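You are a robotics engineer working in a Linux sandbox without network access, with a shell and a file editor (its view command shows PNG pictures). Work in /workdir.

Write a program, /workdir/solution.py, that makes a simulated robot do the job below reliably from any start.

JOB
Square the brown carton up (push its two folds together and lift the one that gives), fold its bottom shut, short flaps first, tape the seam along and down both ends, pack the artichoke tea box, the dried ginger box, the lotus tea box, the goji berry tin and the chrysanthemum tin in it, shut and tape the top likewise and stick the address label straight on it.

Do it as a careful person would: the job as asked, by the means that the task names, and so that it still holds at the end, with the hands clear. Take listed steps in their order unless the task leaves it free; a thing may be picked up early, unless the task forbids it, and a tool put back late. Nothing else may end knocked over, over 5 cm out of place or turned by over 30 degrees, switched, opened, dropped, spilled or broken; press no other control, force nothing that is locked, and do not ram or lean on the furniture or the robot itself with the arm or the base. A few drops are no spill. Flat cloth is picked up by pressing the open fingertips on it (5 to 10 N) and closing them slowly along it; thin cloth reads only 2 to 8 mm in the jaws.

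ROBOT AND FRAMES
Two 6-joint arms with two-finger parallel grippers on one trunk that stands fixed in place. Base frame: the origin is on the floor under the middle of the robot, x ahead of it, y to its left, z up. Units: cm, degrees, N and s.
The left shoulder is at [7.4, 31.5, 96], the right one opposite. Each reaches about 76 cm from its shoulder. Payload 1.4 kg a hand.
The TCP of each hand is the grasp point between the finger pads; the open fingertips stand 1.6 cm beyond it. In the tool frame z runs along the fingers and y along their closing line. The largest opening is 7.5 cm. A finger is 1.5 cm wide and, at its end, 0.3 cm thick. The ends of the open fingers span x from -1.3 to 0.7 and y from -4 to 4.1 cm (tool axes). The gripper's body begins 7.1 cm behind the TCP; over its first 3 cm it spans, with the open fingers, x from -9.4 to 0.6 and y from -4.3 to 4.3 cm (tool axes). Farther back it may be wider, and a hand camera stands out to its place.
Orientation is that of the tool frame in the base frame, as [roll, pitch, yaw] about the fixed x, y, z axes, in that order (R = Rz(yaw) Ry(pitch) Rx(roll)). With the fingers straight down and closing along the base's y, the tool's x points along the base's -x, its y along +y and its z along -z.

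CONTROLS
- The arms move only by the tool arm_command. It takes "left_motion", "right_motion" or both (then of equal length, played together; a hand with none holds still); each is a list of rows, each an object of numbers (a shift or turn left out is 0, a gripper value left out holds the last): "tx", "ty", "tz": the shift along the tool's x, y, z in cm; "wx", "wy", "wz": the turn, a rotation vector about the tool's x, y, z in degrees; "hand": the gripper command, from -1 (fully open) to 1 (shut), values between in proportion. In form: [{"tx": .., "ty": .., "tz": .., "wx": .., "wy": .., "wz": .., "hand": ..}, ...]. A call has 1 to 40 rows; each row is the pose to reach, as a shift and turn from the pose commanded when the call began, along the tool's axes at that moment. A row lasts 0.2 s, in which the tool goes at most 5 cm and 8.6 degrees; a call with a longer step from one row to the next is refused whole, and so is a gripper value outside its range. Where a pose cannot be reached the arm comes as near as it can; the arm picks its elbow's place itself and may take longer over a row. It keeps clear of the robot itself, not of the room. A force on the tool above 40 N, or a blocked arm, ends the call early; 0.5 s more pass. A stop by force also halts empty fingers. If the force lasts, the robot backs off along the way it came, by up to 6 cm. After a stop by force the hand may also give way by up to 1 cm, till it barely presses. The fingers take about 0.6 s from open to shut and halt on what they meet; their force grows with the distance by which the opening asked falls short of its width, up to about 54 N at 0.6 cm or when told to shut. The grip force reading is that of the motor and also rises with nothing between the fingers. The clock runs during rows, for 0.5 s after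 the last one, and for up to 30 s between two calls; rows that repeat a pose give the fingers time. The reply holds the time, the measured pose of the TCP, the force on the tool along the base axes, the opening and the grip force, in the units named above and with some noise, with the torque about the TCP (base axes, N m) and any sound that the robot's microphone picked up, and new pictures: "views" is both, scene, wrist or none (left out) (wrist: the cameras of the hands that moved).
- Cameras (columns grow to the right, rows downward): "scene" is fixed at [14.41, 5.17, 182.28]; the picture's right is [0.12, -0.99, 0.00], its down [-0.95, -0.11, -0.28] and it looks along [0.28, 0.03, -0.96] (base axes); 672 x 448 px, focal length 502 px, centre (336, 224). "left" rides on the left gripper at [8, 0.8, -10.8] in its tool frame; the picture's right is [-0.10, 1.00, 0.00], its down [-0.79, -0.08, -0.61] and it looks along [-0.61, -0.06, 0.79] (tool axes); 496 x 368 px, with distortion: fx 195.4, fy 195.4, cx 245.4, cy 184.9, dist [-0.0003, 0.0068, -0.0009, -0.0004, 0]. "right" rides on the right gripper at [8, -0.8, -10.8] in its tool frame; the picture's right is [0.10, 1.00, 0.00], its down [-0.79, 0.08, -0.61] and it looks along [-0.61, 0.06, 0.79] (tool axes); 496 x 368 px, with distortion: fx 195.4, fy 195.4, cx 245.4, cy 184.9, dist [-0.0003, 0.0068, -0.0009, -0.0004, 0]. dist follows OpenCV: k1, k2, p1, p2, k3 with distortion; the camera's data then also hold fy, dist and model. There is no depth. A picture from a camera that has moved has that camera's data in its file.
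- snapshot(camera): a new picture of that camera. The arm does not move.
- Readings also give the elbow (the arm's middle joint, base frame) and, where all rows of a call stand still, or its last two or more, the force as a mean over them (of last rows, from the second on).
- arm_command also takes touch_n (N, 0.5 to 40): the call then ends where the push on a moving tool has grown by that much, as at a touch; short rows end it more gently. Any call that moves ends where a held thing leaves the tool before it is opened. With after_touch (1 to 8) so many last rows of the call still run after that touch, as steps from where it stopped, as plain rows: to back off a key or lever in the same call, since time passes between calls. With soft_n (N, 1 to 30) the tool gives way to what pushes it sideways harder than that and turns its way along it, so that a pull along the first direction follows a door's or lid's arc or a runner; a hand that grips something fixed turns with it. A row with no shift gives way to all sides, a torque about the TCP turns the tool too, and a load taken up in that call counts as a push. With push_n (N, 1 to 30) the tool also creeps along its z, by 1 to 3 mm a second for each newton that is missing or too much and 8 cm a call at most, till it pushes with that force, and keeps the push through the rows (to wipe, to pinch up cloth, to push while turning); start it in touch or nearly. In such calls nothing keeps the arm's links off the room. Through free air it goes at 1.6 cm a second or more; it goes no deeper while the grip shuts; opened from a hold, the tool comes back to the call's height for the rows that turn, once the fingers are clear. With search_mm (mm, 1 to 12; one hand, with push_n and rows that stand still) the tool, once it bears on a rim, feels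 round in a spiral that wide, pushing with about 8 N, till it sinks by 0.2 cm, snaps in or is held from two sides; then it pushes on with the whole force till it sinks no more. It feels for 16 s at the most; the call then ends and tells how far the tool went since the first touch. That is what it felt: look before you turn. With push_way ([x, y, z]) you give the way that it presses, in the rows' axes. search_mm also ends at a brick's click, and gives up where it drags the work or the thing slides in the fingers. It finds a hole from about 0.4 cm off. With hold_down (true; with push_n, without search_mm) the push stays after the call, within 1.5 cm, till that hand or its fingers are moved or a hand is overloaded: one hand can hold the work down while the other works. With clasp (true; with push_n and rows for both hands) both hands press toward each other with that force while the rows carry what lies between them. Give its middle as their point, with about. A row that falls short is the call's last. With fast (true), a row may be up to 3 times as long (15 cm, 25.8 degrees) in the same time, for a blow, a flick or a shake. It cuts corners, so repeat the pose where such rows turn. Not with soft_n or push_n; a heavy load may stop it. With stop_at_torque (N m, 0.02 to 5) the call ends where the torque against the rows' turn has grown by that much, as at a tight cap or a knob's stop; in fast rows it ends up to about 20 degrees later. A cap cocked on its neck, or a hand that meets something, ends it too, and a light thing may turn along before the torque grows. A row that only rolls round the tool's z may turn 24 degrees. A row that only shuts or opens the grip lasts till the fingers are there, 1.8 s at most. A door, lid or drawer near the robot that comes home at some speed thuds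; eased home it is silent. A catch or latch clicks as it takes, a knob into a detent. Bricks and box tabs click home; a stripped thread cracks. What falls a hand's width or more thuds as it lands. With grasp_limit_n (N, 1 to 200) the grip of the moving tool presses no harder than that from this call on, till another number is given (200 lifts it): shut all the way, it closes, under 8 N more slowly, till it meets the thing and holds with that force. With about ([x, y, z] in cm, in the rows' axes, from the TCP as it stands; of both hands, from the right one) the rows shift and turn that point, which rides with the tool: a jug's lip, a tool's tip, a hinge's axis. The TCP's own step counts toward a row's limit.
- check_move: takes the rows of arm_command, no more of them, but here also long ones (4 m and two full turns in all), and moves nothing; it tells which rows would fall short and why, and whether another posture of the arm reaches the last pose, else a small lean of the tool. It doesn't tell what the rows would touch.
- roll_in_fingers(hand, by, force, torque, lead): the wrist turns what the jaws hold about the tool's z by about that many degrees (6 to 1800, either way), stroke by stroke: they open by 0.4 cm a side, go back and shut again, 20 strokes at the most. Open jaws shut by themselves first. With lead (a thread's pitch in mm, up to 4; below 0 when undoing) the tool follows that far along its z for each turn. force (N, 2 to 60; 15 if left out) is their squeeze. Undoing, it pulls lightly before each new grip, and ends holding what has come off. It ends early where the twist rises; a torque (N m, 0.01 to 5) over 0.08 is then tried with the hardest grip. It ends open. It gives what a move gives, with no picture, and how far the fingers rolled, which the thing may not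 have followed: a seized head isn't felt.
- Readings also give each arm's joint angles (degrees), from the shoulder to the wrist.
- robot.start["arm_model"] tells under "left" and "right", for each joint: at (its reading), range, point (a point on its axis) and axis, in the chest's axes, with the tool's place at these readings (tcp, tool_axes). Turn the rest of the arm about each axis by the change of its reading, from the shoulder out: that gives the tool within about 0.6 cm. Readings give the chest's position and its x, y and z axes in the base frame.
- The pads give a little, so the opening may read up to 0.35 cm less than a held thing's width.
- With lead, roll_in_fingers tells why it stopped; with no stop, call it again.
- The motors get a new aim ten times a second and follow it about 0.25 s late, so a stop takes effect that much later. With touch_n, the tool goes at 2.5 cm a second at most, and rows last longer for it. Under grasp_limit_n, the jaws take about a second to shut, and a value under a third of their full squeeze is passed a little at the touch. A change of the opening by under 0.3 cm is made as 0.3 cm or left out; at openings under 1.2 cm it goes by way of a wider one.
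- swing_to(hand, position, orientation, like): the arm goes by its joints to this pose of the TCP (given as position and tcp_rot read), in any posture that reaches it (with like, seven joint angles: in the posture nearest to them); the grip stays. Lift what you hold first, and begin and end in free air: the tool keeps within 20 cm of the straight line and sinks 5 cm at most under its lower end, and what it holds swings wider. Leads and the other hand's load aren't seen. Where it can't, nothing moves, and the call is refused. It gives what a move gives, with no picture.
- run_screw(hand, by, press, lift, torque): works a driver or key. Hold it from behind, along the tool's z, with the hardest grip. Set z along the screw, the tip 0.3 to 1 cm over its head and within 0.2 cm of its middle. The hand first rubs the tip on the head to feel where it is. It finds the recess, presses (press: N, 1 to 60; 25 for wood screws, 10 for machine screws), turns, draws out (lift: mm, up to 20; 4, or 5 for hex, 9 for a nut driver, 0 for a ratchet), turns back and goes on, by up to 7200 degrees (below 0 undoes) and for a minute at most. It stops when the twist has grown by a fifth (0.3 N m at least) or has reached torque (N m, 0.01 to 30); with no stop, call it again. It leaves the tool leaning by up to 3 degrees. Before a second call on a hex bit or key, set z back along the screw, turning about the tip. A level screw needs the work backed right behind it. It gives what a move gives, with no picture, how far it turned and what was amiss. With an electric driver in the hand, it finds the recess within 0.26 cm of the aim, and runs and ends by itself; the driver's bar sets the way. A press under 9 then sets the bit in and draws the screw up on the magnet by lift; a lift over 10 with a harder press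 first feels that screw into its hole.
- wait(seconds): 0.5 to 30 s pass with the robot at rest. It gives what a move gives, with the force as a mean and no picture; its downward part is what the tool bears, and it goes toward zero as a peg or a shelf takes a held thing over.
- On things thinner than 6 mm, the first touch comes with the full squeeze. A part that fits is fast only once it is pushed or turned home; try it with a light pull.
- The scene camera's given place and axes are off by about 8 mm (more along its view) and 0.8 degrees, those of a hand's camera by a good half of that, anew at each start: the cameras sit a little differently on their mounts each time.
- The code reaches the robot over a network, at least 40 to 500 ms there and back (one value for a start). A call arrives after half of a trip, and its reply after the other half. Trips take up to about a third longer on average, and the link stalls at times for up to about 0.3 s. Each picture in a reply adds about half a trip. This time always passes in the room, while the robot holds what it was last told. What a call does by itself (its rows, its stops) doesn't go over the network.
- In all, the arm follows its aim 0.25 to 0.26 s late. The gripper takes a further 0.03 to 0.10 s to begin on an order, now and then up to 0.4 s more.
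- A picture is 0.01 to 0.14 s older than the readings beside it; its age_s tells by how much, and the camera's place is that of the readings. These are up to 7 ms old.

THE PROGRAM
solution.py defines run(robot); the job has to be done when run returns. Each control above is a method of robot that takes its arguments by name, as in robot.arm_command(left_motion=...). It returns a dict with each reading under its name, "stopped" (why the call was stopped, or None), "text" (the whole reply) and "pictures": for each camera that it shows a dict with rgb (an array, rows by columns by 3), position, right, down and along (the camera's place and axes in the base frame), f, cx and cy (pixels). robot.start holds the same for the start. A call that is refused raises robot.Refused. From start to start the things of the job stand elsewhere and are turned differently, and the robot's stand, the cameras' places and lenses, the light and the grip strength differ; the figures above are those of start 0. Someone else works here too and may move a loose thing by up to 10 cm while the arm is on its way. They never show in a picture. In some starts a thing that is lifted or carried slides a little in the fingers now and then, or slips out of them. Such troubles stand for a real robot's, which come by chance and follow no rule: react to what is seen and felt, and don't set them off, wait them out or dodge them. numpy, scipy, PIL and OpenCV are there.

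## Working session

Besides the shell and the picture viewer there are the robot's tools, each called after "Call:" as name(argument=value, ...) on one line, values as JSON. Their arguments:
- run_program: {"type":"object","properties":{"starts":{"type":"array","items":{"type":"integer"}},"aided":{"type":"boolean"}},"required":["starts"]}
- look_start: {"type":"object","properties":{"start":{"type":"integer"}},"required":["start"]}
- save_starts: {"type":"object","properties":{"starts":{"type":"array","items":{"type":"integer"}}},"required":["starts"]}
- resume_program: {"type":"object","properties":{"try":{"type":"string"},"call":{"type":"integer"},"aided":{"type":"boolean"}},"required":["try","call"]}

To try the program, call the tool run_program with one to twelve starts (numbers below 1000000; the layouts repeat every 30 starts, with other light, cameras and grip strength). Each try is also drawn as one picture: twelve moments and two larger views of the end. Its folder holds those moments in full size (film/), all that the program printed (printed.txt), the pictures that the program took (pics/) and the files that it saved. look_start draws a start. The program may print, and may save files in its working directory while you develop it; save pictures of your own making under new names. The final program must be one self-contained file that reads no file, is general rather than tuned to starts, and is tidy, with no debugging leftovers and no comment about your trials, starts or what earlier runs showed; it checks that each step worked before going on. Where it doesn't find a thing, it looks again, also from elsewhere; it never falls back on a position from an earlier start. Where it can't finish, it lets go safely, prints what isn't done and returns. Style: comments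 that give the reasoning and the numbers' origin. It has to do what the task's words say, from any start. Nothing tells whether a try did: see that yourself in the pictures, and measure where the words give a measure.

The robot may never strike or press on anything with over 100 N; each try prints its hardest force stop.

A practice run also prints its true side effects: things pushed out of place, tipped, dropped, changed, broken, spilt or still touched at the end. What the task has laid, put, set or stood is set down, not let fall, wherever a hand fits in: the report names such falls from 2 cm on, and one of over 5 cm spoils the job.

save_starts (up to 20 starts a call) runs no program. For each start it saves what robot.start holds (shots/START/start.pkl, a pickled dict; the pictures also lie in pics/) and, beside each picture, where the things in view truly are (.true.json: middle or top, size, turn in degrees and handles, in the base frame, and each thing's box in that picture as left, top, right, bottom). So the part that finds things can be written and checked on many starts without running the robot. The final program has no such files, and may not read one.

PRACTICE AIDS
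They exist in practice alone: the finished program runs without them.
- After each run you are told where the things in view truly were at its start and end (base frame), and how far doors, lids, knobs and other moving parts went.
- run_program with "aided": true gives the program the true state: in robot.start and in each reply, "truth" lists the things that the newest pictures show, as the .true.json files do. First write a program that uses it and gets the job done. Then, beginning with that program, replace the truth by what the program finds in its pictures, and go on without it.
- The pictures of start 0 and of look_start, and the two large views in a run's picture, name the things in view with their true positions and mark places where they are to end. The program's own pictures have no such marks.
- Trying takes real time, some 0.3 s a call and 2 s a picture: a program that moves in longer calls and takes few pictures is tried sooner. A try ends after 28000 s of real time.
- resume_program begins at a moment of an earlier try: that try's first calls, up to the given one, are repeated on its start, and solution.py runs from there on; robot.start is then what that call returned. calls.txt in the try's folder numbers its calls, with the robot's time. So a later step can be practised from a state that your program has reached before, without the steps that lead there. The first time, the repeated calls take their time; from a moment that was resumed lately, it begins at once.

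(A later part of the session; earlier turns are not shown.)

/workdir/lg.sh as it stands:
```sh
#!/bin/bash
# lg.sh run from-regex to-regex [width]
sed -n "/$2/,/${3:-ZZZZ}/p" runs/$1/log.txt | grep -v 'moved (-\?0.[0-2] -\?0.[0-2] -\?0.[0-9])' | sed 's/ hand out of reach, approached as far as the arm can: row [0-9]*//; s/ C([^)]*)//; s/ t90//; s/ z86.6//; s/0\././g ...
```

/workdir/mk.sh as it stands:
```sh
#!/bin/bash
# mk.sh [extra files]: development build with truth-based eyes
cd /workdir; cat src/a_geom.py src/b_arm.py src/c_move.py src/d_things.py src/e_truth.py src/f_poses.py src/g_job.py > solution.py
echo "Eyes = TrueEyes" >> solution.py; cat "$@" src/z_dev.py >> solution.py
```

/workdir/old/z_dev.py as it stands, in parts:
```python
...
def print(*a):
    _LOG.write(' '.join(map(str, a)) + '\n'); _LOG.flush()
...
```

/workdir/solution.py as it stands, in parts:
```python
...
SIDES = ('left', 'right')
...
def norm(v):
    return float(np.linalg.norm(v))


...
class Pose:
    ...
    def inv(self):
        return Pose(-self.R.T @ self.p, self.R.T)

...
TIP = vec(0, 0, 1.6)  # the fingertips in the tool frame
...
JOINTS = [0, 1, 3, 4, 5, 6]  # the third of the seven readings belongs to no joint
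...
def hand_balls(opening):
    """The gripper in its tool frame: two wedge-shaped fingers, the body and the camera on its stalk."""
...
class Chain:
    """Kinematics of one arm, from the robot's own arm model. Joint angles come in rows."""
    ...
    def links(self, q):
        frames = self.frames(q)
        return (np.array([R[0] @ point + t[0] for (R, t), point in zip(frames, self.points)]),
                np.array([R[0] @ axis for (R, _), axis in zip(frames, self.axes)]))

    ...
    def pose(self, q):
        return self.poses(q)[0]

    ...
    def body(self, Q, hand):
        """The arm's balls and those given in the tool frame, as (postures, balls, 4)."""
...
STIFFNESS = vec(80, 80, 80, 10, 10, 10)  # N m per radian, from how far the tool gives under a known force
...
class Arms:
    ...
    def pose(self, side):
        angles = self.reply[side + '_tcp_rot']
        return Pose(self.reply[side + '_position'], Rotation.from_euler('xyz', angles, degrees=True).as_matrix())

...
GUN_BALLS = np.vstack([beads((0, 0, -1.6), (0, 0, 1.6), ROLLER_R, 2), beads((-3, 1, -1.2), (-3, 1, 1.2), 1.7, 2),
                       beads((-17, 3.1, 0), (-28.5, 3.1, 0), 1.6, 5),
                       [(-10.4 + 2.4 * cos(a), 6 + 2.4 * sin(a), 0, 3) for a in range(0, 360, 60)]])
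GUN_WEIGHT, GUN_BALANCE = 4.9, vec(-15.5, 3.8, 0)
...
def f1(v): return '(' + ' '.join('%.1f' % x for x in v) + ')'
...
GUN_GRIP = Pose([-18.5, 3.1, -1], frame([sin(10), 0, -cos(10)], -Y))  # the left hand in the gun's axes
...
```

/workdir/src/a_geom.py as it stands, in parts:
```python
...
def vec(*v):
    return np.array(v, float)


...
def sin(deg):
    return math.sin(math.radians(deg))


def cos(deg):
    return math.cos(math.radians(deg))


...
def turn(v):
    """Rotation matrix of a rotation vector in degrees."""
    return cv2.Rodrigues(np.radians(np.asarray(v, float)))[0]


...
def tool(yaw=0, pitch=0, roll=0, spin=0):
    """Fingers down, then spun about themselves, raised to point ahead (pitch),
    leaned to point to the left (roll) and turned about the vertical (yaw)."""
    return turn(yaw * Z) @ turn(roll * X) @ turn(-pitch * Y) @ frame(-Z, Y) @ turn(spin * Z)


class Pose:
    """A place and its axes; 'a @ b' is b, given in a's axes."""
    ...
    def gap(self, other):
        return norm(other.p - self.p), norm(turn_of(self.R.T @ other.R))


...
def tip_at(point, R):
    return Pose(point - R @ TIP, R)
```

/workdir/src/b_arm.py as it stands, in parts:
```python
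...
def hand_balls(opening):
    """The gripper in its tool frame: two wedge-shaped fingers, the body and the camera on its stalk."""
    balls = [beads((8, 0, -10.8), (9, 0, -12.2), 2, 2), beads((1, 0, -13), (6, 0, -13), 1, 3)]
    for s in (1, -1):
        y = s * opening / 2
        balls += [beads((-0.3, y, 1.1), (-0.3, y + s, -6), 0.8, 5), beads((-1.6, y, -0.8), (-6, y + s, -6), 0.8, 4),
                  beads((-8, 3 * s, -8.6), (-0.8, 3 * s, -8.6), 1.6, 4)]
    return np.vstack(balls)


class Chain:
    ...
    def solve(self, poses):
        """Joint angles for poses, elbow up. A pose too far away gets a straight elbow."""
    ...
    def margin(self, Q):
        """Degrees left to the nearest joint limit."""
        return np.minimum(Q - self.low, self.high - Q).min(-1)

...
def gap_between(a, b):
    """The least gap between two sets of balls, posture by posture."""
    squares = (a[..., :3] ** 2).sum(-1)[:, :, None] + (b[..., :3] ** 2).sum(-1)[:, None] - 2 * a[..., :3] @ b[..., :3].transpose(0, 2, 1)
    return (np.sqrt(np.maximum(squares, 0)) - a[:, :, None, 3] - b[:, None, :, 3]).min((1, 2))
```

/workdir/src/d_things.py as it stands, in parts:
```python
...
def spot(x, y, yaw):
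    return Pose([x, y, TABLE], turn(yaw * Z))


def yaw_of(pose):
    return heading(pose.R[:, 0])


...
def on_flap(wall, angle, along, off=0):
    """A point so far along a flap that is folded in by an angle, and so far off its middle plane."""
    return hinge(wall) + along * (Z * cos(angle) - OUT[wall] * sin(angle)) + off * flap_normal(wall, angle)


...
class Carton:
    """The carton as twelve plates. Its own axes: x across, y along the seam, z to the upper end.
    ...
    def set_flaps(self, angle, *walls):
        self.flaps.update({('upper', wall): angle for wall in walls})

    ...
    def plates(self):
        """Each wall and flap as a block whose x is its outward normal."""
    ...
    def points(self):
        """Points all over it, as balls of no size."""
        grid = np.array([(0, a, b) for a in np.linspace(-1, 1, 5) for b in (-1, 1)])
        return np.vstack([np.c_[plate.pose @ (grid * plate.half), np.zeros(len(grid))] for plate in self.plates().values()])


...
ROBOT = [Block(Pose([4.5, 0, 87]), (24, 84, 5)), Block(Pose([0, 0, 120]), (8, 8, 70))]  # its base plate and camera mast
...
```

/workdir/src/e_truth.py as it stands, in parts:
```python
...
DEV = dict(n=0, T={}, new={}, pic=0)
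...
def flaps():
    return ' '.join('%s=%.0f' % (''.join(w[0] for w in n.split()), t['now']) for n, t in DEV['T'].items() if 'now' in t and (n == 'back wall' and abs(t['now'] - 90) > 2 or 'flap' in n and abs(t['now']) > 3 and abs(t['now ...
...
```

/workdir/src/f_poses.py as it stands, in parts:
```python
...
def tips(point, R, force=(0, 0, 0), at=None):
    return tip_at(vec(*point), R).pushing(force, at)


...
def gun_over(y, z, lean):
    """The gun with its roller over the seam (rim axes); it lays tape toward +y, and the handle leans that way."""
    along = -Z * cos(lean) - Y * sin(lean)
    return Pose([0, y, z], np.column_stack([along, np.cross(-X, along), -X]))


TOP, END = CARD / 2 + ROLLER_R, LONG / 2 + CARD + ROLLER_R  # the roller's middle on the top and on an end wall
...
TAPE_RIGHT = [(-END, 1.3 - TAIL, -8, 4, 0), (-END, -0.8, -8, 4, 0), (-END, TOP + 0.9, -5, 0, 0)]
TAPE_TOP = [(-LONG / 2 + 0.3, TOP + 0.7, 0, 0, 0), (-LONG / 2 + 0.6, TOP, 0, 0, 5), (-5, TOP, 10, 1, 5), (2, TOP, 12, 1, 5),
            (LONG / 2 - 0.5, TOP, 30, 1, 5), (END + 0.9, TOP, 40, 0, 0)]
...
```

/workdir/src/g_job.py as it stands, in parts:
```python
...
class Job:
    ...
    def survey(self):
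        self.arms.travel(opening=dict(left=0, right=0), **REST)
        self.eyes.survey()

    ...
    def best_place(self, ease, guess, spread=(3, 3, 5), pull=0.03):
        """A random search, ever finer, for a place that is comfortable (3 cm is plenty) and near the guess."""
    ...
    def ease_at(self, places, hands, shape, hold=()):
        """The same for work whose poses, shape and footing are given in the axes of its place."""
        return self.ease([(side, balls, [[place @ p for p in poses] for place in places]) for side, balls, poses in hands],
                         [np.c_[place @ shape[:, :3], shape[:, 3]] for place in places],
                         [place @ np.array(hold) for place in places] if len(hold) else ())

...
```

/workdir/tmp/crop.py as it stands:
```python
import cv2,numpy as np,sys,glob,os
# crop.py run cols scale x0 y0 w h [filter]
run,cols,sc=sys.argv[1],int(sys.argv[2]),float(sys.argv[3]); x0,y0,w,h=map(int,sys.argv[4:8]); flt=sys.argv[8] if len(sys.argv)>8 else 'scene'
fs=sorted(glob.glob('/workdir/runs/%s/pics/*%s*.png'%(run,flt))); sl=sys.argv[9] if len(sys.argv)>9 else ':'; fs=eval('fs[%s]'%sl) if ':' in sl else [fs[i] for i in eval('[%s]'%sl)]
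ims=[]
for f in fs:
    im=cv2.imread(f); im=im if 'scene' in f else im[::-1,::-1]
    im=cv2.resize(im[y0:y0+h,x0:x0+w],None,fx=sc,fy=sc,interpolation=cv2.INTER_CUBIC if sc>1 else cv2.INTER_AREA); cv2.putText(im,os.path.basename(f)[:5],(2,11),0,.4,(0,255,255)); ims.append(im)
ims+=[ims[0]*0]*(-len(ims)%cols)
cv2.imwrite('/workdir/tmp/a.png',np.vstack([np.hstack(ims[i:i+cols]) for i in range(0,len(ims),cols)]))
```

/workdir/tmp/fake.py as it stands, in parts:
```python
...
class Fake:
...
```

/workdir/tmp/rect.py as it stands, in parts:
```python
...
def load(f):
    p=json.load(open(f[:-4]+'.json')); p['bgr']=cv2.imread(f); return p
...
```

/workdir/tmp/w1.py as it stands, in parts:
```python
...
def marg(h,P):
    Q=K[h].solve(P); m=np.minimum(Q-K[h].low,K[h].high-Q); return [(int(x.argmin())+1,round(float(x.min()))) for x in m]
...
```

```bash
cd /workdir; ./lg.sh 025_start18 '== 2' '== 4' | grep -v short; echo; ./lg.sh 025_start7 '== 0' 'ZZ' 130 | head -40;  echo; ./lg.sh 025_start17 '== 0' 'ZZ' 130 | head -32; echo; ./lg.sh 025_start21 '== 0' '== 2' 130
```

```text
== 2 standing it bottom up: call 46, clock 62, cpu 1.1
place (44.1 4.9 -46.3) ease .3
53 pinch |r(.4 .4 1.3) w.28 y-8 t6 bbf=-20
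54 hang |r(.0 .0 .0) w.28 y-46 t73 bbf=-11 bw=78
55 down |r(.1 .3 .8) w.28 y-44 
60  see (43.7 5.3 -44.0) moved (-.6 0 2.3) bbf=-5
== 3 folding the bottom shut: call 60, clock 84, cpu 1.9
79 holder |l(-.1 .1 1.0) |r(.0 -.1 .1) w4.00 y-44 rbf=82 bbf=-5 lbf=87
80 pinched |l(-.1 .0 1.0) |r(.1 0 .1) w.25 y-45 rbf=82 bbf=-5 lbf=88
81 roll40 |l(-.2 -.1 .8) |r(0 .1 .1) w.25 y-44 rbf=85 bbf=-5 fbf=38
84 hook |l(.0 .0 .0) |r(.0 .0 .0) w.25 y-44 rbf=85 bbf=-5 lbf=88 fbf=48
86 far25 |l(-2.6 .4 -2.8) |r(.8 .4 .1) w.25 y-45 rbf=86 bbf=-5 lbf=88 btf=4 fbf=50 4.0
87 far55 |l(-1.4 .6 -2.1) |r(.7 .3 .1) w.25 y-45 rbf=86 bbf=-5 lbf=88 btf=4 fbf=50 4.0
88 far90 |l(.8 .9 -.3) |r(.3 .2 0) w.25 y-45 rbf=88 bbf=-5 lbf=88 fbf=51 4.7
89 roll76 |l(.5 1.0 -1.1) |r(-.2 .3 1.6) w.37 y-42 t95 rbf=96 bbf=-50 bw=93 lbf=93 btf=-10 fbf=68
93 above |l(-.2 .9 -1.5) |r(.3 -.2 -.6) w3.15 y-41 rbf=96 bbf=-24 bw=92 lbf=93 fbf=35
95 near90 |l(-.2 1.0 -1.6) |r(-2.8 1.1 2.8) w3.22 y-41 rbf=97 bbf=-24 bw=92 lbf=94 fbf=46
   >> 96 stopped in row 9 (right hand): the arm was blocked (hand on something outside); the commanded pose is now the measured one
99  see (43.8 6.2 -4.0) moved (-.5 .8 4.0) z86.7 rbf=87 bbf=-24 bw=93 fbf=69
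== 4 taping the bottom: call 99, clock 139, cpu 2.6

== 0 finding the things: call 0, clock 0, cpu .0
4  see (31.9 -7.0 6.0) moved (-1.1 -1.0 6.0) z74.2 t0 bw=178
== 1 squaring the carton: call 4, clock 3, cpu .1
place (32.7 4.9 -9.2) ease -.2
   >> 10  left (row 2: the arm would meet the robot's body; short by .9 cm and 2.0 degrees)
14  see (31.9 -7.0 6.0) moved (1.1 -4.4 15.2) z74.2 t0 bw=178
   >> 22  left (row 2: the arm would meet the robot's body; short by .7 cm and 2.0 degrees)
26  see (31.9 -7.0 6.0) moved (1.1 -4.4 15.2) z74.2 t0 bw=178
   >> 34  left (row 1: the arm would meet the robot's body; short by .3 cm and 1.0 degrees)
38  see (31.9 -7.1 6.0) moved (1.1 -4.5 15.2) z74.2 t0 bw=178
   >> 46  left (row 2: the arm would meet the robot's body; short by .8 cm and 2.0 degrees)
50  see (31.9 -7.1 6.0) moved (1.1 -4.5 15.2) z74.2 t0 bw=178
59 touch |l(.7 -1.7 .7) |r(-.7 2.2 .7) y5 t1 bw=178 (.7 9.5 .8) (-.7 -24.5 5.1)
60 th10 |l(1.5 -3.7 2.1) |r(-.7 3.4 1.3) y4 t0 bw=178 span 6.82
61 th11 |l(1.7 -6.4 4.0) |r(-1.3 5.7 2.8) y4 t0 bw=178 span 11.60
62 th20 |l(1.6 -4.9 2.8) |r(-1.0 4.1 1.5) y4 t0 bw=178 span 8.73
63 th35 |l(1.1 -3.4 1.7) |r(-.5 2.6 .7) y4 t0 bw=178 span 6.42
place (43.3 -3.8 3.7) ease 1.2
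65 shift |l(.0 -2.7 1.3) |r(0 1.0 -1.1) y4 t0 bw=178
69 over |r(-.3 -1.1 -1.4) y4 t0 bw=178
74  see (32.3 -9.0 4.0) moved (-11.3 -4.4 .3) z74.2 t0 bw=178
place (4.3 3.5 -22.4) ease .3
   >> 80  right (row 7: the arm would meet the robot's body; short by 1.4 cm and 3.0 degrees)
84  see (31.5 -9.2 -5.0) moved (-3.3 -7.5 17.4) z74.2 t0 bw=178
   >> 92  right (row 3: the arm would meet the robot's body; short by 1.7 cm and 3.0 degrees)
96  see (31.5 -9.2 -6.0) moved (-3.3 -7.5 16.4) z74.2 t0 bw=178
   >> 104  right (row 2: the arm would meet the robot's body; short by .3 cm and 1.0 degrees)
108  see (31.5 -9.1 -7.0) moved (-3.4 -7.5 15.4) z74.2 t0 bw=178
   >> 116  right (row 2: the arm would meet the robot's body; short by .6 cm and 1.0 degrees)
120  see (31.5 -9.1 -7.0) moved (-3.4 -7.5 15.4) z74.2 t0 bw=178
129 touch |l(0 -1.1 .4) |r(-.5 2.1 1.1) y-6 t0 bw=178 (0 1.1 .4) (-.5 -24.7 4.1)
130 th10 |l(-1.5 -.7 .1) |r(-.5 3.0 1.4) y-4 t0 bw=178 span 3.31
131 th11 |l(-3.0 -4.4 1.8) |r(-1.3 6.3 3.8) y0 t3 bw=178 span 9.80
132 th20 |l(-1.7 -3.7 1.3) |r(-.8 4.5 2.2) y-2 t3 bw=178 span 7.71
133 th35 |l(-.5 -2.9 .7) |r(-.3 2.3 .8) y-3 t0 bw=178 span 5.56
place (43.8 -1.0 .9) ease 1.3
135 shift |l(.3 -2.8 .9) |r(-.4 .9 -1.0) y-3 t0 bw=178
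139 over |r(-.4 -1.5 -1.9) y-3 t0 bw=178
144  see (3.6 -12.7 -3.0) moved (-13.4 -11.5 -3.9) z74.2 t0 bw=178
place (39.2 1.4 4.5) ease -.5

== 0 finding the things: call 0, clock 0, cpu .0
4  see (42.0 -1.5 2.0) moved (0 -4.5 2.0) z74.2 t0 bw=178
== 1 squaring the carton: call 4, clock 2, cpu .1
place (32.8 -2.3 -5.8) ease .7
14  see (35.0 -1.0 -2.0) moved (3.0 .0 3.8) z74.2 t0 bw=178
24  see (33.7 -1.0 -5.0) moved (1.7 -.1 .8) z74.2 t0 bw=178
34  see (33.5 -1.0 -5.0) moved (1.5 -.1 .8) z74.2 t0 bw=178
44  see (33.2 -1.0 -6.0) moved (1.1 -.1 -.2) z74.2 t0 bw=178
51 touch |l(.3 -1.8 .5) |r(-.1 2.0 1.1) y-6 t0 bw=178 (.3 9.5 .4) (-.1 -24.8 3.7)
52 th10 |l(.3 -3.8 1.5) |r(-.5 3.1 1.3) y-6 t0 bw=178 span 6.82
53 th11 |l(.2 -6.5 3.0) |r(-1.1 5.2 2.6) y-6 t0 bw=178 span 11.46
54 th20 |l(.2 -4.8 2.0) |r(-.8 3.8 1.5) y-6 t0 bw=178 span 8.54
55 th35 |l(.4 -3.3 1.3) |r(-.3 2.4 .8) y-6 t0 bw=178 span 6.35
place (45.9 -8.1 -11.3) ease 2.5
57 shift |l(-.4 -2.5 .9) |r(-.2 .9 -.9) y-6 t0 bw=178
61 over |r(-.5 -1.5 -1.8) y-6 t0 bw=178
66  see (33.2 -11.4 -6.0) moved (-11.8 -5.7 5.3) z74.2 t0 bw=178
place (35.9 -2.0 -12.1) ease .7
76  see (33.6 -9.7 -11.0) moved (-.7 -.5 1.1) z74.2 t0 bw=178
83 touch |l(.0 -1.4 .6) |r(-.2 1.0 .4) y-11 t0 bw=178 (.0 9.9 .7) (-.2 -25.7 .3)
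84 th10 |l(-.2 -3.9 1.1) |r(-.5 3.1 1.4) y-10 t0 bw=178 span 7.09
85 th11 |l(-.5 -8.7 4.0) |r(-1.2 6.2 3.6) y-10 t0 bw=178 span 15.06
86 th20 |l(-.1 -6.4 2.7) |r(-.7 4.6 2.3) y-10 t0 bw=178 span 11.50
87 th35 |l(-.1 -3.4 1.1) |r(-.3 2.4 .7) y-10 t0 bw=178 span 7.52
place (46.1 -7.9 -9.9) ease 2.3
89 shift |l(-.2 -2.7 .5) |r(-.3 .7 -.8) y-10 t0 bw=178
93 over |r(-.5 -1.2 -1.8) y-10 t0 bw=178
98  see (33.7 -8.4 -1.0) moved (-12.1 -2.6 -.1) z74.2 t0 bw=178
place (36.5 -2.1 -12.0) ease .7
108  see (33.8 -8.6 -1.0) moved (-1.3 .6 2.0) z74.2 t0 bw=178
118  see (33.8 -8.7 -1.0) moved (-1.3 .6 2.0) z74.2 t0 bw=178
128  see (33.9 -8.7 -1.0) moved (-1.2 .6 2.0) z74.2 t0 bw=178

== 0 finding the things: call 0, clock 0, cpu .0
4  see (37.2 -3.4 6.0) moved (-4.8 2.6 6.0) z74.2 t0 bw=178
== 1 squaring the carton: call 4, clock 3, cpu .1
place (3.7 .4 -5.1) ease .2
   >> 10  right (row 8: the arm would meet the robot's body; short by .8 cm and 1.0 degrees)
14  see (32.4 -3.2 -1.0) moved (2.0 4.0 4.1) z74.2 t0 bw=178
   >> 22  left (row 4: the arm would meet the robot's body; short by .4 cm and .0 degrees)
26  see (31.4 -3.2 -1.0) moved (1.0 3.9 4.1) z74.2 t0 bw=178
   >> 34  right (row 6: the arm would meet the robot's body; short by .4 cm and .0 degrees)
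38  see (31.3 -3.2 -1.0) moved (.9 3.9 4.1) z74.2 t0 bw=178
   >> 46  right (row 6: the arm would meet the robot's body; short by .4 cm and .0 degrees)
50  see (31.2 -3.2 -1.0) moved (.8 3.9 4.1) z74.2 t0 bw=178
59 touch |l(.0 -1.0 .3) |r(-.2 1.9 1.0) y3 t0 bw=178 (.0 1.2 .1) (-.2 -24.9 3.7)
60 th10 |l(-1.4 -.6 .1) |r(-.4 3.0 1.4) y5 t0 bw=178 span 3.15
61 th11 |l(-2.5 -1.1 .2) |r(-.6 5.0 2.8) y7 t0 bw=178 span 5.22
62 th20 |l(-2.7 -1.0 .2) |r(-.4 3.5 1.7) y7 t0 bw=178 span 3.98
63 th35 |l(-2.3 -.8 .1) |r(-.3 2.3 .9) y6 t0 bw=178 span 3.37
place (43.6 3.5 2.2) ease 1.3
65 shift |l(-2.3 1.7 .0) |r(-.3 .8 -1.1) y-8 t0 bw=178
69 over |r(-.4 -1.3 -2.0) y-10 t0 bw=178
74  see (34.5 -1.5 -1.0) moved (-9.3 -4.6 -12.2) z74.2 t0 bw=178
place (32.5 7.2 -6.7) ease .7
91 touch |l(.1 -.3 .1) |r(.1 .4 .2) y-6 t0 bw=178 (.1 1.9 -.1) (.1 -26.4 .2)
92 th10 |l(0 -.1 .0) |r(-.1 .0 -.1) y-7 t3 bw=178 span .27
93 th11 |l(.0 -.4 .1) |r(.2 .4 .2) w.97 y-6 t0 bw=169 span .91
94 th20 |l(0 -.2 .1) |r(.4 .2 .1) y-6 t0 bw=160 span 1.01
95 th35 |l(.0 -.1 .0) |r(.4 0 0) y-6 t0 bw=145 span 1.72
place (43.7 -.1 -2.1) ease 1.2
97 shift |l(-.4 -.6 .1) |r(-.7 .2 .1) y-4 t1 bw=86
101 over |r(.1 -.7 .3) y-5 t0 bw=45
106  see (42.9 -1.1 -5.0) moved (-.7 -1.0 -2.9) z74.2 t0 
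== 2 standing it bottom up: call 106, clock 129, cpu 2.3
```

```bash
cd /workdir; sed -i 's/s\/0\\.\/.\/g; s\/-\\.0\/0\/g;/s\/\\([ (-]\\)0\\.\/\\1.\/g; s\/-\\.0\/0\/g;/' lg.sh; cat lg.sh | tail -1 | cut -c100-330; cat > tmp/gap.py <<'E'
import sys,os,pickle,json as js; os.chdir('/workdir/tmp/fk'); sys.path.insert(0,'/workdir')
from solution import *
st=pickle.load(open('/workdir/shots/29/start.pkl','rb')); K={h:Chain(st,h) for h in SIDES}
gb=np.c_[GUN_GRIP.inv() @ GUN_BALLS[:, :3], GUN_BALLS[:, 3]]
for d in map(js.loads,open('/workdir/runs/%s/dat.jsonl'%sys.argv[1])):
    if 'r' in d and d['n'] in eval(sys.argv[2]):
        r=d['r']; B={h:K[h].body(np.array(r[h+'_joint angles'])[JOINTS],np.vstack([hand_balls(r[h+'_width'])]+[gb]*(h=='left')))[0] for h in SIDES}
        G=np.linalg.norm(B['left'][:,None,:3]-B['right'][None,:,:3],axis=2)-B['left'][:,None,3]-B['right'][None,:,3]; n=len(B['right'])
        o=[]
        for name,g,off in(('arm',G[:n],0),('gun',G[n:],n)):
            i,j=np.unravel_index(g.argmin(),g.shape); o.append('%s %.1f L%d R%d'%(name,g.min(),i,j))
        print(d['n'],*o,f1(r['left_position']),f1(r['right_position']),f1(r['right_wrist_force']))
E
python3 tmp/gap.py 025_start0 "[88,109,110,115,116,117,118,119,120]"; python3 tmp/gap.py 025_start21 "[175,176,177,179,180,182,185]"; python3 tmp/gap.py 025_start29 "[107,109,110,112]"; grep "reach" runs/025_start18/log.txt | cut -c1-200
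```

```text
sed 's/ hand out of reach, approached as far as the arm can: row [0-9]*//; s/ C([^)]*)//; s/ t90//; s/ z86.6//; s/\([ (-]\)0\./\1./g; s/-\.0/0/g; s/ w\(1\.[01]\|\.27\|3.16\|2.18\)[0-9]*//g' | cut -c1-${4:-170}
88 arm 3.6 L34 R24 gun 2.1 L11 R32 (43.0 4.6 93.4) (34.8 -1.2 93.4) (-0.6 0.0 2.7)
109 arm 11.6 L14 R28 gun 2.9 L10 R28 (43.6 6.7 112.0) (35.7 -1.6 92.9) (-0.3 -0.6 13.1)
110 arm 19.0 L14 R28 gun 11.0 L10 R28 (49.1 13.2 113.6) (35.8 -1.6 92.9) (-0.1 0.2 13.8)
115 arm 22.3 L32 R9 gun 10.7 L0 R41 (49.9 14.4 125.6) (45.2 -0.7 92.8) (-4.6 -1.0 8.9)
116 arm 4.7 L32 R5 gun 4.9 L11 R3 (29.4 -8.5 113.2) (45.2 -0.8 92.8) (-1.1 1.0 9.7)
117 arm 4.8 L32 R5 gun 5.0 L11 R3 (29.4 -8.5 113.2) (45.2 -0.7 92.8) (-2.4 -1.2 10.8)
118 arm 4.7 L32 R5 gun 5.0 L11 R3 (29.4 -8.5 113.2) (45.2 -0.7 92.8) (-1.9 0.6 9.5)
119 arm 4.2 L32 R5 gun 3.4 L11 R3 (29.3 -8.3 116.2) (45.2 -0.7 92.8) (-1.5 0.1 9.4)
120 arm 4.0 L32 R5 gun 3.7 L11 R3 (29.3 -8.6 115.1) (45.2 -0.7 92.8) (-1.0 0.2 10.2)
175 arm 24.0 L32 R9 gun 12.2 L0 R41 (50.3 15.5 127.0) (42.9 -0.4 92.6) (5.2 0.3 7.9)
176 arm 24.8 L32 R9 gun 12.8 L0 R41 (50.3 15.6 127.0) (42.6 -0.5 91.1) (1.0 1.8 13.5)
177 arm 7.3 L32 R6 gun 5.0 L8 R5 (29.0 -8.2 108.0) (42.7 -0.6 91.1) (-1.8 1.1 12.7)
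179 arm 7.9 L19 R7 gun 4.7 L0 R19 (31.3 -5.8 107.5) (42.7 -0.6 91.1) (-0.1 1.0 13.6)
180 arm 5.4 L32 R6 gun 4.6 L2 R29 (31.9 -5.0 114.3) (42.9 -0.4 91.1) (1.1 1.1 15.2)
182 arm 7.8 L19 R28 gun 5.5 L13 R28 (33.7 -2.0 110.6) (42.9 -0.5 91.1) (-0.8 1.2 15.1)
185 arm 25.2 L32 R41 gun 14.8 L0 R38 (56.7 23.6 112.1) (43.7 -0.4 91.0) (0.5 2.5 12.9)
107 arm 7.0 L41 R3 gun 4.4 L8 R3 (22.9 -9.3 104.7) (37.7 -0.9 88.6) (0.1 -1.0 0.1)
109 arm 8.1 L19 R28 gun 5.9 L8 R5 (25.1 -4.9 103.6) (37.7 -0.9 88.6) (0.3 -0.7 -0.8)
110 arm 6.3 L32 R6 gun 5.6 L7 R5 (25.7 -5.8 111.0) (37.7 -0.9 88.6) (-0.6 0.1 -0.1)
112 arm 8.4 L19 R28 gun 7.0 L13 R28 (27.0 -2.0 107.9) (37.7 -1.0 88.6) (-0.5 0.0 0.8)
   >> 54  right hand out of reach, approached as far as the arm can: row 14 (row 14: the arm can't take that pose from this posture; short by 0.8 cm and 0.0 degrees)
   >> 84  left hand out of reach, approached as far as the arm can: row 5 (row 5: the arm can't take that pose from this posture; short by 0.4 cm and 1.0 degrees)
   >> 118  left hand out of reach, approached as far as the arm can: row 12 (row 12: the arm would meet the other arm; short by 1.2 cm and 0.0 degrees)
   >> 119  left hand out of reach, approached as far as the arm can: row 1 (row 1: the arm would meet the other arm; short by 1.6 cm and 1.0 degrees)
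```

```bash
cd /workdir; sed -i 's/beads((-8, 3 \* s, -8.6), (-0.8, 3 \* s, -8.6), 1.6, 4)/beads((-8.2, 3.3 * s, -8.3), (-0.7, 3.3 * s, -8.3), 1.6, 4)/' src/b_arm.py; ./mk.sh /dev/null; cat > tmp/w2.py <<'E'
import sys; sys.path.insert(0,'/workdir/tmp'); sys.argv=sys.argv[:1]
from fake import *
for n in (7,17,21,13,4,6,1):
    f=Fake(n); S.DEV.update(n=0,T={}); job=S.Job(f); f.job=job; job.survey(); o=[]
    for roll,op,pitch,lp,dx in((30,1.1,0,0,0),(18,2,0,0,0),(12,3.1,0,0,0),(18,2,12,0,0),(18,2,12,12,0),(18,2,0,0,-2.5),(18,2,12,12,-2.5)):
        def arf(p,sh=2):
            R=S.tool(0,pitch,roll); return S.tip_at(p+15*S.vec(dx/15,S.cos(2)-S.cos(sh),S.sin(sh)-S.sin(2))+S.vec(0,.48,.27)*-1+(op/2)*S.vec(0,S.cos(roll),S.sin(roll)),R)
        def ease(fl):
            hands=[('left',S.hand_balls(0),[S.tip_at(S.LEFT_FOLD+S.Y+dx*S.X,S.tool(0,lp,-22))]),('right',S.hand_balls(op),[arf(S.RIGHT_FOLD-S.Y),arf(S.RIGHT_FOLD,45),arf(S.RIGHT_FOLD,90)])]
            return job.ease_at(fl,hands,S.Carton(S.Pose(-7.5*S.Y)).points(),[S.LEFT_FOLD-2*S.X,S.RIGHT_FOLD-2*S.X])
        b=max([job.best_place(ease,S.spot(x,2,0),pull=.003) for x in(32,38)],key=lambda b:b[1]); o.append('%.1f(%.0f,%.0f,%.0f)'%(b[1],*b[0].p[:2],S.yaw_of(b[0])))
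    print(n,*o,flush=True)
E
python3 tmp/w2.py
```

```text
7 -0.2(36,-0,26) -0.3(36,4,4) 0.6(33,3,-7) 0.7(33,3,-4) 0.6(33,2,-2) 0.1(32,1,-4) 0.6(35,2,-1)
17 0.7(36,-2,-12) 0.7(36,-2,-13) 0.7(36,-2,-12) 0.8(34,-3,-2) 0.7(34,-3,-3) 0.7(37,-2,-9) 0.6(37,-2,-4)
21 0.7(30,6,-3) 0.7(31,6,-4) 0.8(40,8,-23) 0.9(35,6,-3) 0.9(31,5,1) 0.7(33,6,-3) 1.0(34,5,2)
13 1.4(30,3,-1) 1.5(30,3,-1) 1.6(32,4,-5) 1.7(31,3,2) 1.3(38,4,-9) 1.4(33,4,-3) 1.7(35,3,-0)
4 1.8(30,-3,-1) 1.8(30,-2,-2) 1.8(30,-2,-2) 0.7(32,2,1) 0.8(33,0,5) 0.8(31,-0,-1) 0.9(35,0,4)
6 1.5(34,9,-9) 1.4(33,9,-8) 1.3(31,8,-5) 1.6(35,9,-6) 1.6(33,8,-1) 1.3(36,9,-9) 1.5(42,10,-13)
1 2.0(35,2,-9) 2.1(34,3,-8) 2.2(33,1,-6) 1.9(34,3,-3) 1.8(36,3,-7) 1.7(37,4,-9) 1.1(39,4,-5)
```

```bash
cd /workdir; sed -i 's/for roll,op,pitch,lp,dx in(.*/for roll,op,pitch,lp,dx in((30,1.1,0,0,0),(22,1.6,0,0,0),(30,1.1,12,0,0),(22,1.6,12,0,0),(22,1.6,20,0,0),(22,1.6,12,12,0),(22,1.6,12,12,-2),(22,1.6,20,20,0)):/; s/+S.vec(0,.48,.27)\*-1+(op\/2)\*S.vec/+S.vec(0,.74,.42)-(op\/2+.3)*S.vec/; s/S.tool(0,lp,-22)/S.tool(0,lp,-20)/' tmp/w2.py; python3 tmp/w2.py
```

```text
7 -0.2(36,-0,26) -0.2(42,12,9) -0.2(35,9,-6) 0.5(30,2,2) 0.6(32,2,-0) 0.6(33,3,-4) 0.7(34,3,-1) 0.6(33,3,-1)
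17 0.9(33,-3,-7) 0.9(36,-2,-13) 0.9(37,-2,-8) 0.9(37,-2,-10) 1.1(35,-3,-1) 0.9(35,-3,-5) 0.9(37,-2,-5) 0.7(36,-3,-3)
21 0.7(30,6,-3) 0.9(33,8,-7) 0.6(39,7,-13) 0.9(33,7,-3) 1.1(33,5,1) 0.9(33,6,-3) 0.9(35,6,-3) 0.9(34,5,0)
13 1.5(32,4,-4) 1.5(34,4,-8) 1.4(35,4,-5) 1.6(33,4,-3) 1.8(33,4,0) 1.6(33,4,-2) 1.6(35,4,-3) 1.3(39,5,-9)
4 1.9(30,-1,-1) 1.8(31,-2,-2) 0.9(30,2,3) 0.9(30,1,2) 1.0(32,0,6) 0.9(32,2,1) 0.9(34,1,2) 0.9(34,0,4)
6 1.5(34,9,-9) 1.4(33,9,-7) 1.6(40,10,-15) 1.5(33,8,-3) 1.8(34,9,-1) 1.7(40,11,-14) 1.4(35,9,-2) 1.4(33,7,1)
1 2.0(33,2,-6) 2.0(34,4,-7) 1.8(35,4,-5) 2.0(35,4,-4) 1.7(35,4,-3) 1.7(37,4,-10) 1.1(37,4,-5) 1.3(36,4,-6)
```

```bash
cd /workdir; cat > tmp/w3.py <<'E'
exec(open('/workdir/tmp/w1.py').read().split('if __name__')[0])
PL=[(41,3,-44),(42,6,-39),(44,5,-47),(41,-1,-47),(41,9,-44)]
def rim_(up,pl):
    c=Carton(spot(*pl),lying=False,shear=90); c.flaps['lower','near']=90*up; return c.rim
def rn(angle,pitch,y,back=0):
    R = turn(angle * Y) @ tool(90, pitch); return tips(on_flap('near', angle, 5.8) - y * Y - back * R[:, 2], R)
def body(h,p,w=0,extra=None):
    b=hand_balls(w); return K[h].body(K[h].solve([p]),b if extra is None else np.vstack([b,extra]))
for pitch,y in((45,8.7),(55,9),(62,9.2),(68,9.2)):
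    o=[]
    for up in(0,1):
      for pl in PL[:4]:
        rim=rim_(up,pl); P=[rim@rn(0,pitch,y,4),rim@rn(0,pitch,y),rim@rn(52,pitch,y),rim@rn(76,pitch,y)]
        m=marg('right',P); k=min(range(4),key=lambda i:m[i][1]); g=min(ROBOT[0].gap(body('right',p)[:,4:])[0] for p in P)
        o.append('j%d@%d=%d/%.0f'%(m[k][0],k,m[k][1],g))
    b=rn(52,pitch,y); hb=hand_balls(.3); hb=np.c_[b@hb[:,:3],hb[:,3]]; c=Carton(Pose(),lying=False,shear=90); hb2=np.c_[c.rim@hb[:,:3],hb[:,3]]; gs=[]
    for a in range(0,91,5): c.set_flaps(a,'far'); gs.append(c.plates()['upper','far'].gap(hb2))
    print(pitch,*o,'far %.1f@%d'%(min(gs),5*np.argmin(gs)))
gb=np.c_[GUN_GRIP.inv() @ GUN_BALLS[:, :3], GUN_BALLS[:, 3]]
for hd,pitch,y in [(150,55,-3),(150,55,2),(165,55,0),(165,45,0),(165,45,4),(180,45,2),(150,45,3),(165,65,2),(150,65,2),(135,60,3)]:
    o=[]
    for up in(0,1):
      for pl in PL:
        rim=rim_(up,pl); p=rim@tips((5.6,y,.35),tool(hd,pitch)); m=min(marg('right',[p,p+3*Z]),key=lambda m:m[1]); B=body('right',p)
        L=np.vstack([body('left',rim@gun_over(*t[:3])@GUN_GRIP,2.2,gb) for t in [(-END-2.5,-4,-8)]+TAPE_RIGHT+TAPE_TOP])
        o.append('%d/%.0f/%.0f'%(m[1],gap_between(L,B[:,:12]).min(),gap_between(L,B).min()))
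    print(hd,pitch,y,*o)
E
python3 tmp/w3.py
```

```text
45 j5@3=18/7 j5@3=16/10 j5@3=23/9 j5@3=16/7 j5@3=18/2 j5@3=16/4 j5@3=23/4 j5@3=16/2 far -0.9@0
55 j5@3=27/5 j5@3=25/7 j4@3=28/7 j5@3=24/4 j4@3=10/-0 j4@3=18/2 j4@3=11/2 j4@3=8/-1 far 0.3@35
62 j4@3=18/3 j4@3=23/5 j4@3=19/5 j4@3=17/3 j4@3=-4/-1 j4@3=5/-0 j4@3=0/-1 j4@3=-7/-1 far 0.8@50
68 j4@3=9/2 j4@3=15/4 j4@3=11/4 j4@3=7/2 j4@3=-13/-3 j4@3=-4/-1 j4@3=-8/-1 j4@3=-19/-3 far 1.0@50
150 55 -3 21/5/2 10/3/2 24/5/2 20/4/2 29/6/2 33/5/2 26/4/2 34/6/2 32/5/2 35/7/2
150 55 2 16/3/2 -10/1/1 12/4/2 18/2/2 17/5/2 32/4/2 18/2/2 32/5/2 33/3/2 35/6/2
165 55 0 -23/1/1 -24/0/0 -18/3/3 -16/2/2 -14/4/3 -2/2/2 -17/1/1 -10/4/3 2/2/2 -10/5/3
165 45 0 -19/1/1 -20/-1/-1 -15/1/1 -10/1/1 -12/3/1 4/1/1 -12/0/0 -10/3/1 9/2/1 -10/4/1
165 45 4 -16/-1/-1 -17/-2/-2 -12/1/0 -19/-1/-1 -10/2/0 -10/0/0 -10/-0/-0 -10/2/1 -2/0/0 -10/3/1
180 45 2 -29/-1/-1 -29/-2/-2 -26/1/0 -31/-1/-1 -24/2/1 -22/0/0 -23/-1/-1 -19/2/1 -24/-1/-1 -17/3/1
150 45 3 6/1/1 -10/-1/-1 -10/1/1 13/0/0 -10/2/1 26/2/1 -8/0/0 16/3/1 29/2/1 18/4/1
165 65 2 -28/1/1 -30/1/1 -21/3/3 -32/1/1 -17/5/3 -21/2/2 -23/1/1 -14/4/2 -15/3/2 -10/5/2
150 65 2 21/4/2 -10/2/2 24/5/2 21/3/2 25/6/2 23/4/2 21/3/2 24/6/2 23/4/2 25/7/2
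135 60 3 35/3/2 34/2/2 37/4/2 34/3/2 39/5/2 35/4/2 34/3/2 37/5/2 34/3/2 39/6/2
```

```bash
cd /workdir; cat > tmp/gap.py <<'E'
import sys,os,pickle,json as js; os.chdir('/workdir/tmp/fk'); sys.path.insert(0,'/workdir')
from solution import *
st=pickle.load(open('/workdir/shots/29/start.pkl','rb')); K={h:Chain(st,h) for h in SIDES}
gb=np.c_[GUN_GRIP.inv() @ GUN_BALLS[:, :3], GUN_BALLS[:, 3]]
def cmd(h,q,F,at):
    now,(pt,ax)=K[h].pose(q),K[h].links(q); return q+np.degrees(np.cross(ax,(now@at-pt)/100)@F/STIFFNESS)
for run,ns,f in eval(sys.argv[1]):
  for d in map(js.loads,open('/workdir/runs/%s/dat.jsonl'%run)):
    if 'r' in d and d['n'] in ns:
      r=d['r']; o=[]
      for mode in(0,1,2):
        Q={h:np.array(r[h+'_joint angles'])[JOINTS] for h in SIDES}
        if mode: Q['left']=cmd('left',Q['left'],4.9*Z,GUN_GRIP.inv()@GUN_BALANCE)
        if mode==2: Q['right']=cmd('right',Q['right'],-f*Z,TIP)
        B={h:K[h].body(Q[h],np.vstack([hand_balls(r[h+'_width'])]+[gb]*(h=='left')))[0] for h in SIDES}
        G=np.linalg.norm(B['left'][:,None,:3]-B['right'][None,:,:3],axis=2)-B['left'][:,None,3]-B['right'][None,:,3]; n=len(B['right'])
        for name,g in(('',G[:n]),('g',G[n:])):
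            i,j=np.unravel_index(g.argmin(),g.shape); o.append('%s%.1f:L%dR%d'%(name,g.min(),i,j))
        o.append('|')
      print(d['n'],*o)
E
python3 tmp/gap.py "[('025_start0',(116,118,119,120),11),('025_start18',(118,119,120,121,122,123),11),('025_start21',(177,180),11)]"; ./lg.sh 025_start18 '== 4' | sed -n 2,9p | cut -c1-120; python3 tmp/crop.py 2>&1 | tail -1; ls runs/025_start0/pics | tail -4
```

```text
116 4.7:L32R5 g4.9:L11R3 | 3.7:L32R5 g1.5:L11R3 | 4.2:L32R4 g0.7:L11R3 |
118 4.7:L32R5 g5.0:L11R3 | 3.7:L32R5 g1.5:L11R3 | 4.2:L32R4 g0.7:L11R3 |
119 4.2:L32R5 g3.4:L11R3 | 4.9:L32R5 g1.2:L10R3 | 5.6:L32R4 g0.6:L10R3 |
120 4.0:L32R5 g3.7:L11R3 | 4.1:L32R5 g0.9:L11R3 | 4.8:L32R4 g0.4:L10R3 |
118 5.9:L32R5 g6.0:L11R2 | 4.7:L32R5 g2.4:L11R3 | 4.6:L32R4 g1.7:L11R3 |
119 5.8:L32R5 g5.9:L11R2 | 4.7:L32R5 g2.3:L11R3 | 4.6:L32R4 g1.6:L11R3 |
120 6.0:L32R5 g6.1:L11R2 | 4.8:L32R5 g2.5:L11R3 | 4.7:L32R4 g1.8:L11R3 |
121 6.7:L41R3 g3.8:L8R5 | 4.0:L32R5 g4.1:L6R5 | 3.0:L32R5 g4.1:L6R5 |
122 6.8:L41R3 g3.8:L8R5 | 4.4:L32R5 g4.3:L6R5 | 3.4:L32R5 g4.3:L6R5 |
111 tack |l(.1 .4 -.2) w2.19 |r(-.2 -1.2 -1.4) w3.17 y-40 bbf=-24 bw=93 fbf=82 (.0 1.1 2.0)
114 tacked |l(-.1 -.1 1.0) w2.19 |r(-.3 -1.0 -1.9) w3.17 y-40 rbf=87 bbf=-24 bw=93 fbf=66
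   >> 118  left (row 12: the arm would meet the other arm; short by 1.2 cm and .0 degrees)
   >> 119  left (row 1: the arm would meet the other arm; short by 1.6 cm and 1.0 degrees)
122 before |l(-.2 .4 -1.4) w2.19 |r(0 -2.0 -2.1) y0 rbf=127 bbf=-24 bw=87 lbf=83 fbf=43 (-.8 -14.4 -4.6)
124 wall |l(-.3 1.8 -.5) w2.19 |r(.0 -2.0 -2.1) y2 rbf=125 bbf=-24 bw=87 lbf=83 fbf=43 (-1.0 -9.6 -3.3)
125 tape |l(.2 .0 .1) w2.19 |r(.0 -1.9 -2.1) y-2 rbf=124 bbf=-24 bw=87 lbf=83 fbf=42 (.4 -11.5 3.0)
127 tape |l(-.8 -.1 -3.6) w2.19 |r(.0 -2.0 -2.2) y-2 rbf=124 bbf=-24 bw=87 lbf=83 fbf=42 (-2.8 -9.2 -1.1)
IndexError: list index out of range
128_scene.json
128_scene.png
138_scene.json
138_scene.pngTraceback (most recent call last):
  File "/workdir/tmp/gap.py", line 12, in <module>
    Q={h:np.array(r[h+'_joint angles'])[JOINTS] for h in SIDES}
                  ~^^^^^^^^^^^^^^^^^^^
KeyError: 'left_joint angles'
```

```bash
cd /workdir; cat > tmp/w4.py <<'E'
exec(open('/workdir/tmp/w3.py').read().split('for pitch,y in')[0])
gb=np.c_[GUN_GRIP.inv() @ GUN_BALLS[:, :3], GUN_BALLS[:, 3]]; HB=np.vstack([hand_balls(2.2),gb])
def cmd(h,q,*Fs):
    now,(pt,ax)=K[h].pose(q),K[h].links(q); return q+sum(np.degrees(np.cross(ax,(now@at-pt)/100)@F/STIFFNESS) for F,at in Fs)
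C=[]
for up in(0,1):
  for pl in PL[:4]:
    rim=rim_(up,pl); Q=[]
    for y,z,l,on,dn in [(-END-1.5,-4,-8,0,0),(-END-1.5,TOP+1.5,-5,0,0)]+TAPE_RIGHT+TAPE_TOP[:4]:
        q=K['left'].solve([rim@gun_over(y,z+.8,l)@GUN_GRIP])[0]; Q+=[q,cmd('left',q,(4.9*Z,GUN_GRIP.inv()@GUN_BALANCE),(rim.R@vec(0,on,-dn),GUN_GRIP.inv().p))]
    C.append((rim,K['left'].body(np.array(Q),HB)))
res=[]
import itertools
for hd,pitch,y in itertools.product((105,120,135,150,165),(25,35,45,55,65,75),(-8,-5,-2,2,6)):
    o=[]
    for rim,L in C:
        p=rim@tips((6.2,y,.35),tool(hd,pitch)); q=K['right'].solve([p,p+3*Z]); qc=cmd('right',q[0],(-10*Z,TIP))
        B=K['right'].body(np.array([q[0],qc]),hand_balls(0)); B=np.tile(B,(len(L)//2,1,1))
        o.append((min(K['right'].margin(np.vstack([q,qc]))),gap_between(L,B[:,:12]).min(),gap_between(L[::2],B[::2]).min()))
    o=np.array(o); res.append((np.mean(np.min(o*[1/4,1,2],1)),hd,pitch,y,o))
for s,hd,pitch,y,o in sorted(res,key=lambda r:-r[0])[:7]+[r for r in res if r[1:4]==(150,55,-2)]: print('%.1f'%s,hd,pitch,y,*['%.0f/%.1f/%.1f'%tuple(x) for x in o])
E
python3 tmp/w4.py
```

```text
4.7 150 55 -8 19/4.7/3.0 11/3.7/3.0 25/4.9/3.0 17/4.7/3.0 29/5.1/3.0 25/4.6/3.0 33/5.6/3.0 24/5.1/3.0
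4.4 150 65 -5 19/4.2/3.1 8/2.6/3.1 23/5.2/3.1 16/3.3/3.1 23/5.5/3.1 22/4.5/3.1 23/6.3/3.1 21/4.5/3.1
4.2 150 65 -8 17/5.7/3.5 7/4.4/3.5 23/6.0/3.5 13/4.6/3.5 21/6.7/3.5 17/5.9/3.5 23/7.0/3.5 15/5.7/3.5
4.2 135 65 -8 26/3.9/3.2 25/3.6/3.2 29/4.4/3.2 25/3.8/3.2 26/4.7/3.2 25/4.2/3.2 29/4.6/3.2 25/4.8/3.2
4.0 135 75 -8 16/4.7/3.5 15/4.3/3.5 19/5.3/3.5 14/4.4/3.5 16/5.0/3.5 15/4.7/3.5 19/5.2/3.5 14/5.3/3.5
4.0 135 75 -5 17/3.8/3.1 16/3.2/3.1 21/4.4/3.1 16/3.5/3.1 17/4.6/3.1 16/4.1/3.1 21/4.6/3.1 16/4.8/3.1
3.9 150 55 -5 20/4.1/3.0 10/2.4/3.0 24/4.3/3.0 18/3.5/3.0 32/4.5/3.0 25/3.4/3.0 34/5.0/3.0 28/4.4/3.0
2.6 150 55 -2 19/2.0/3.0 6/0.1/3.0 21/3.2/3.0 18/1.8/3.0 33/3.6/3.0 23/2.4/3.0 34/4.1/3.0 32/3.5/3.0
```

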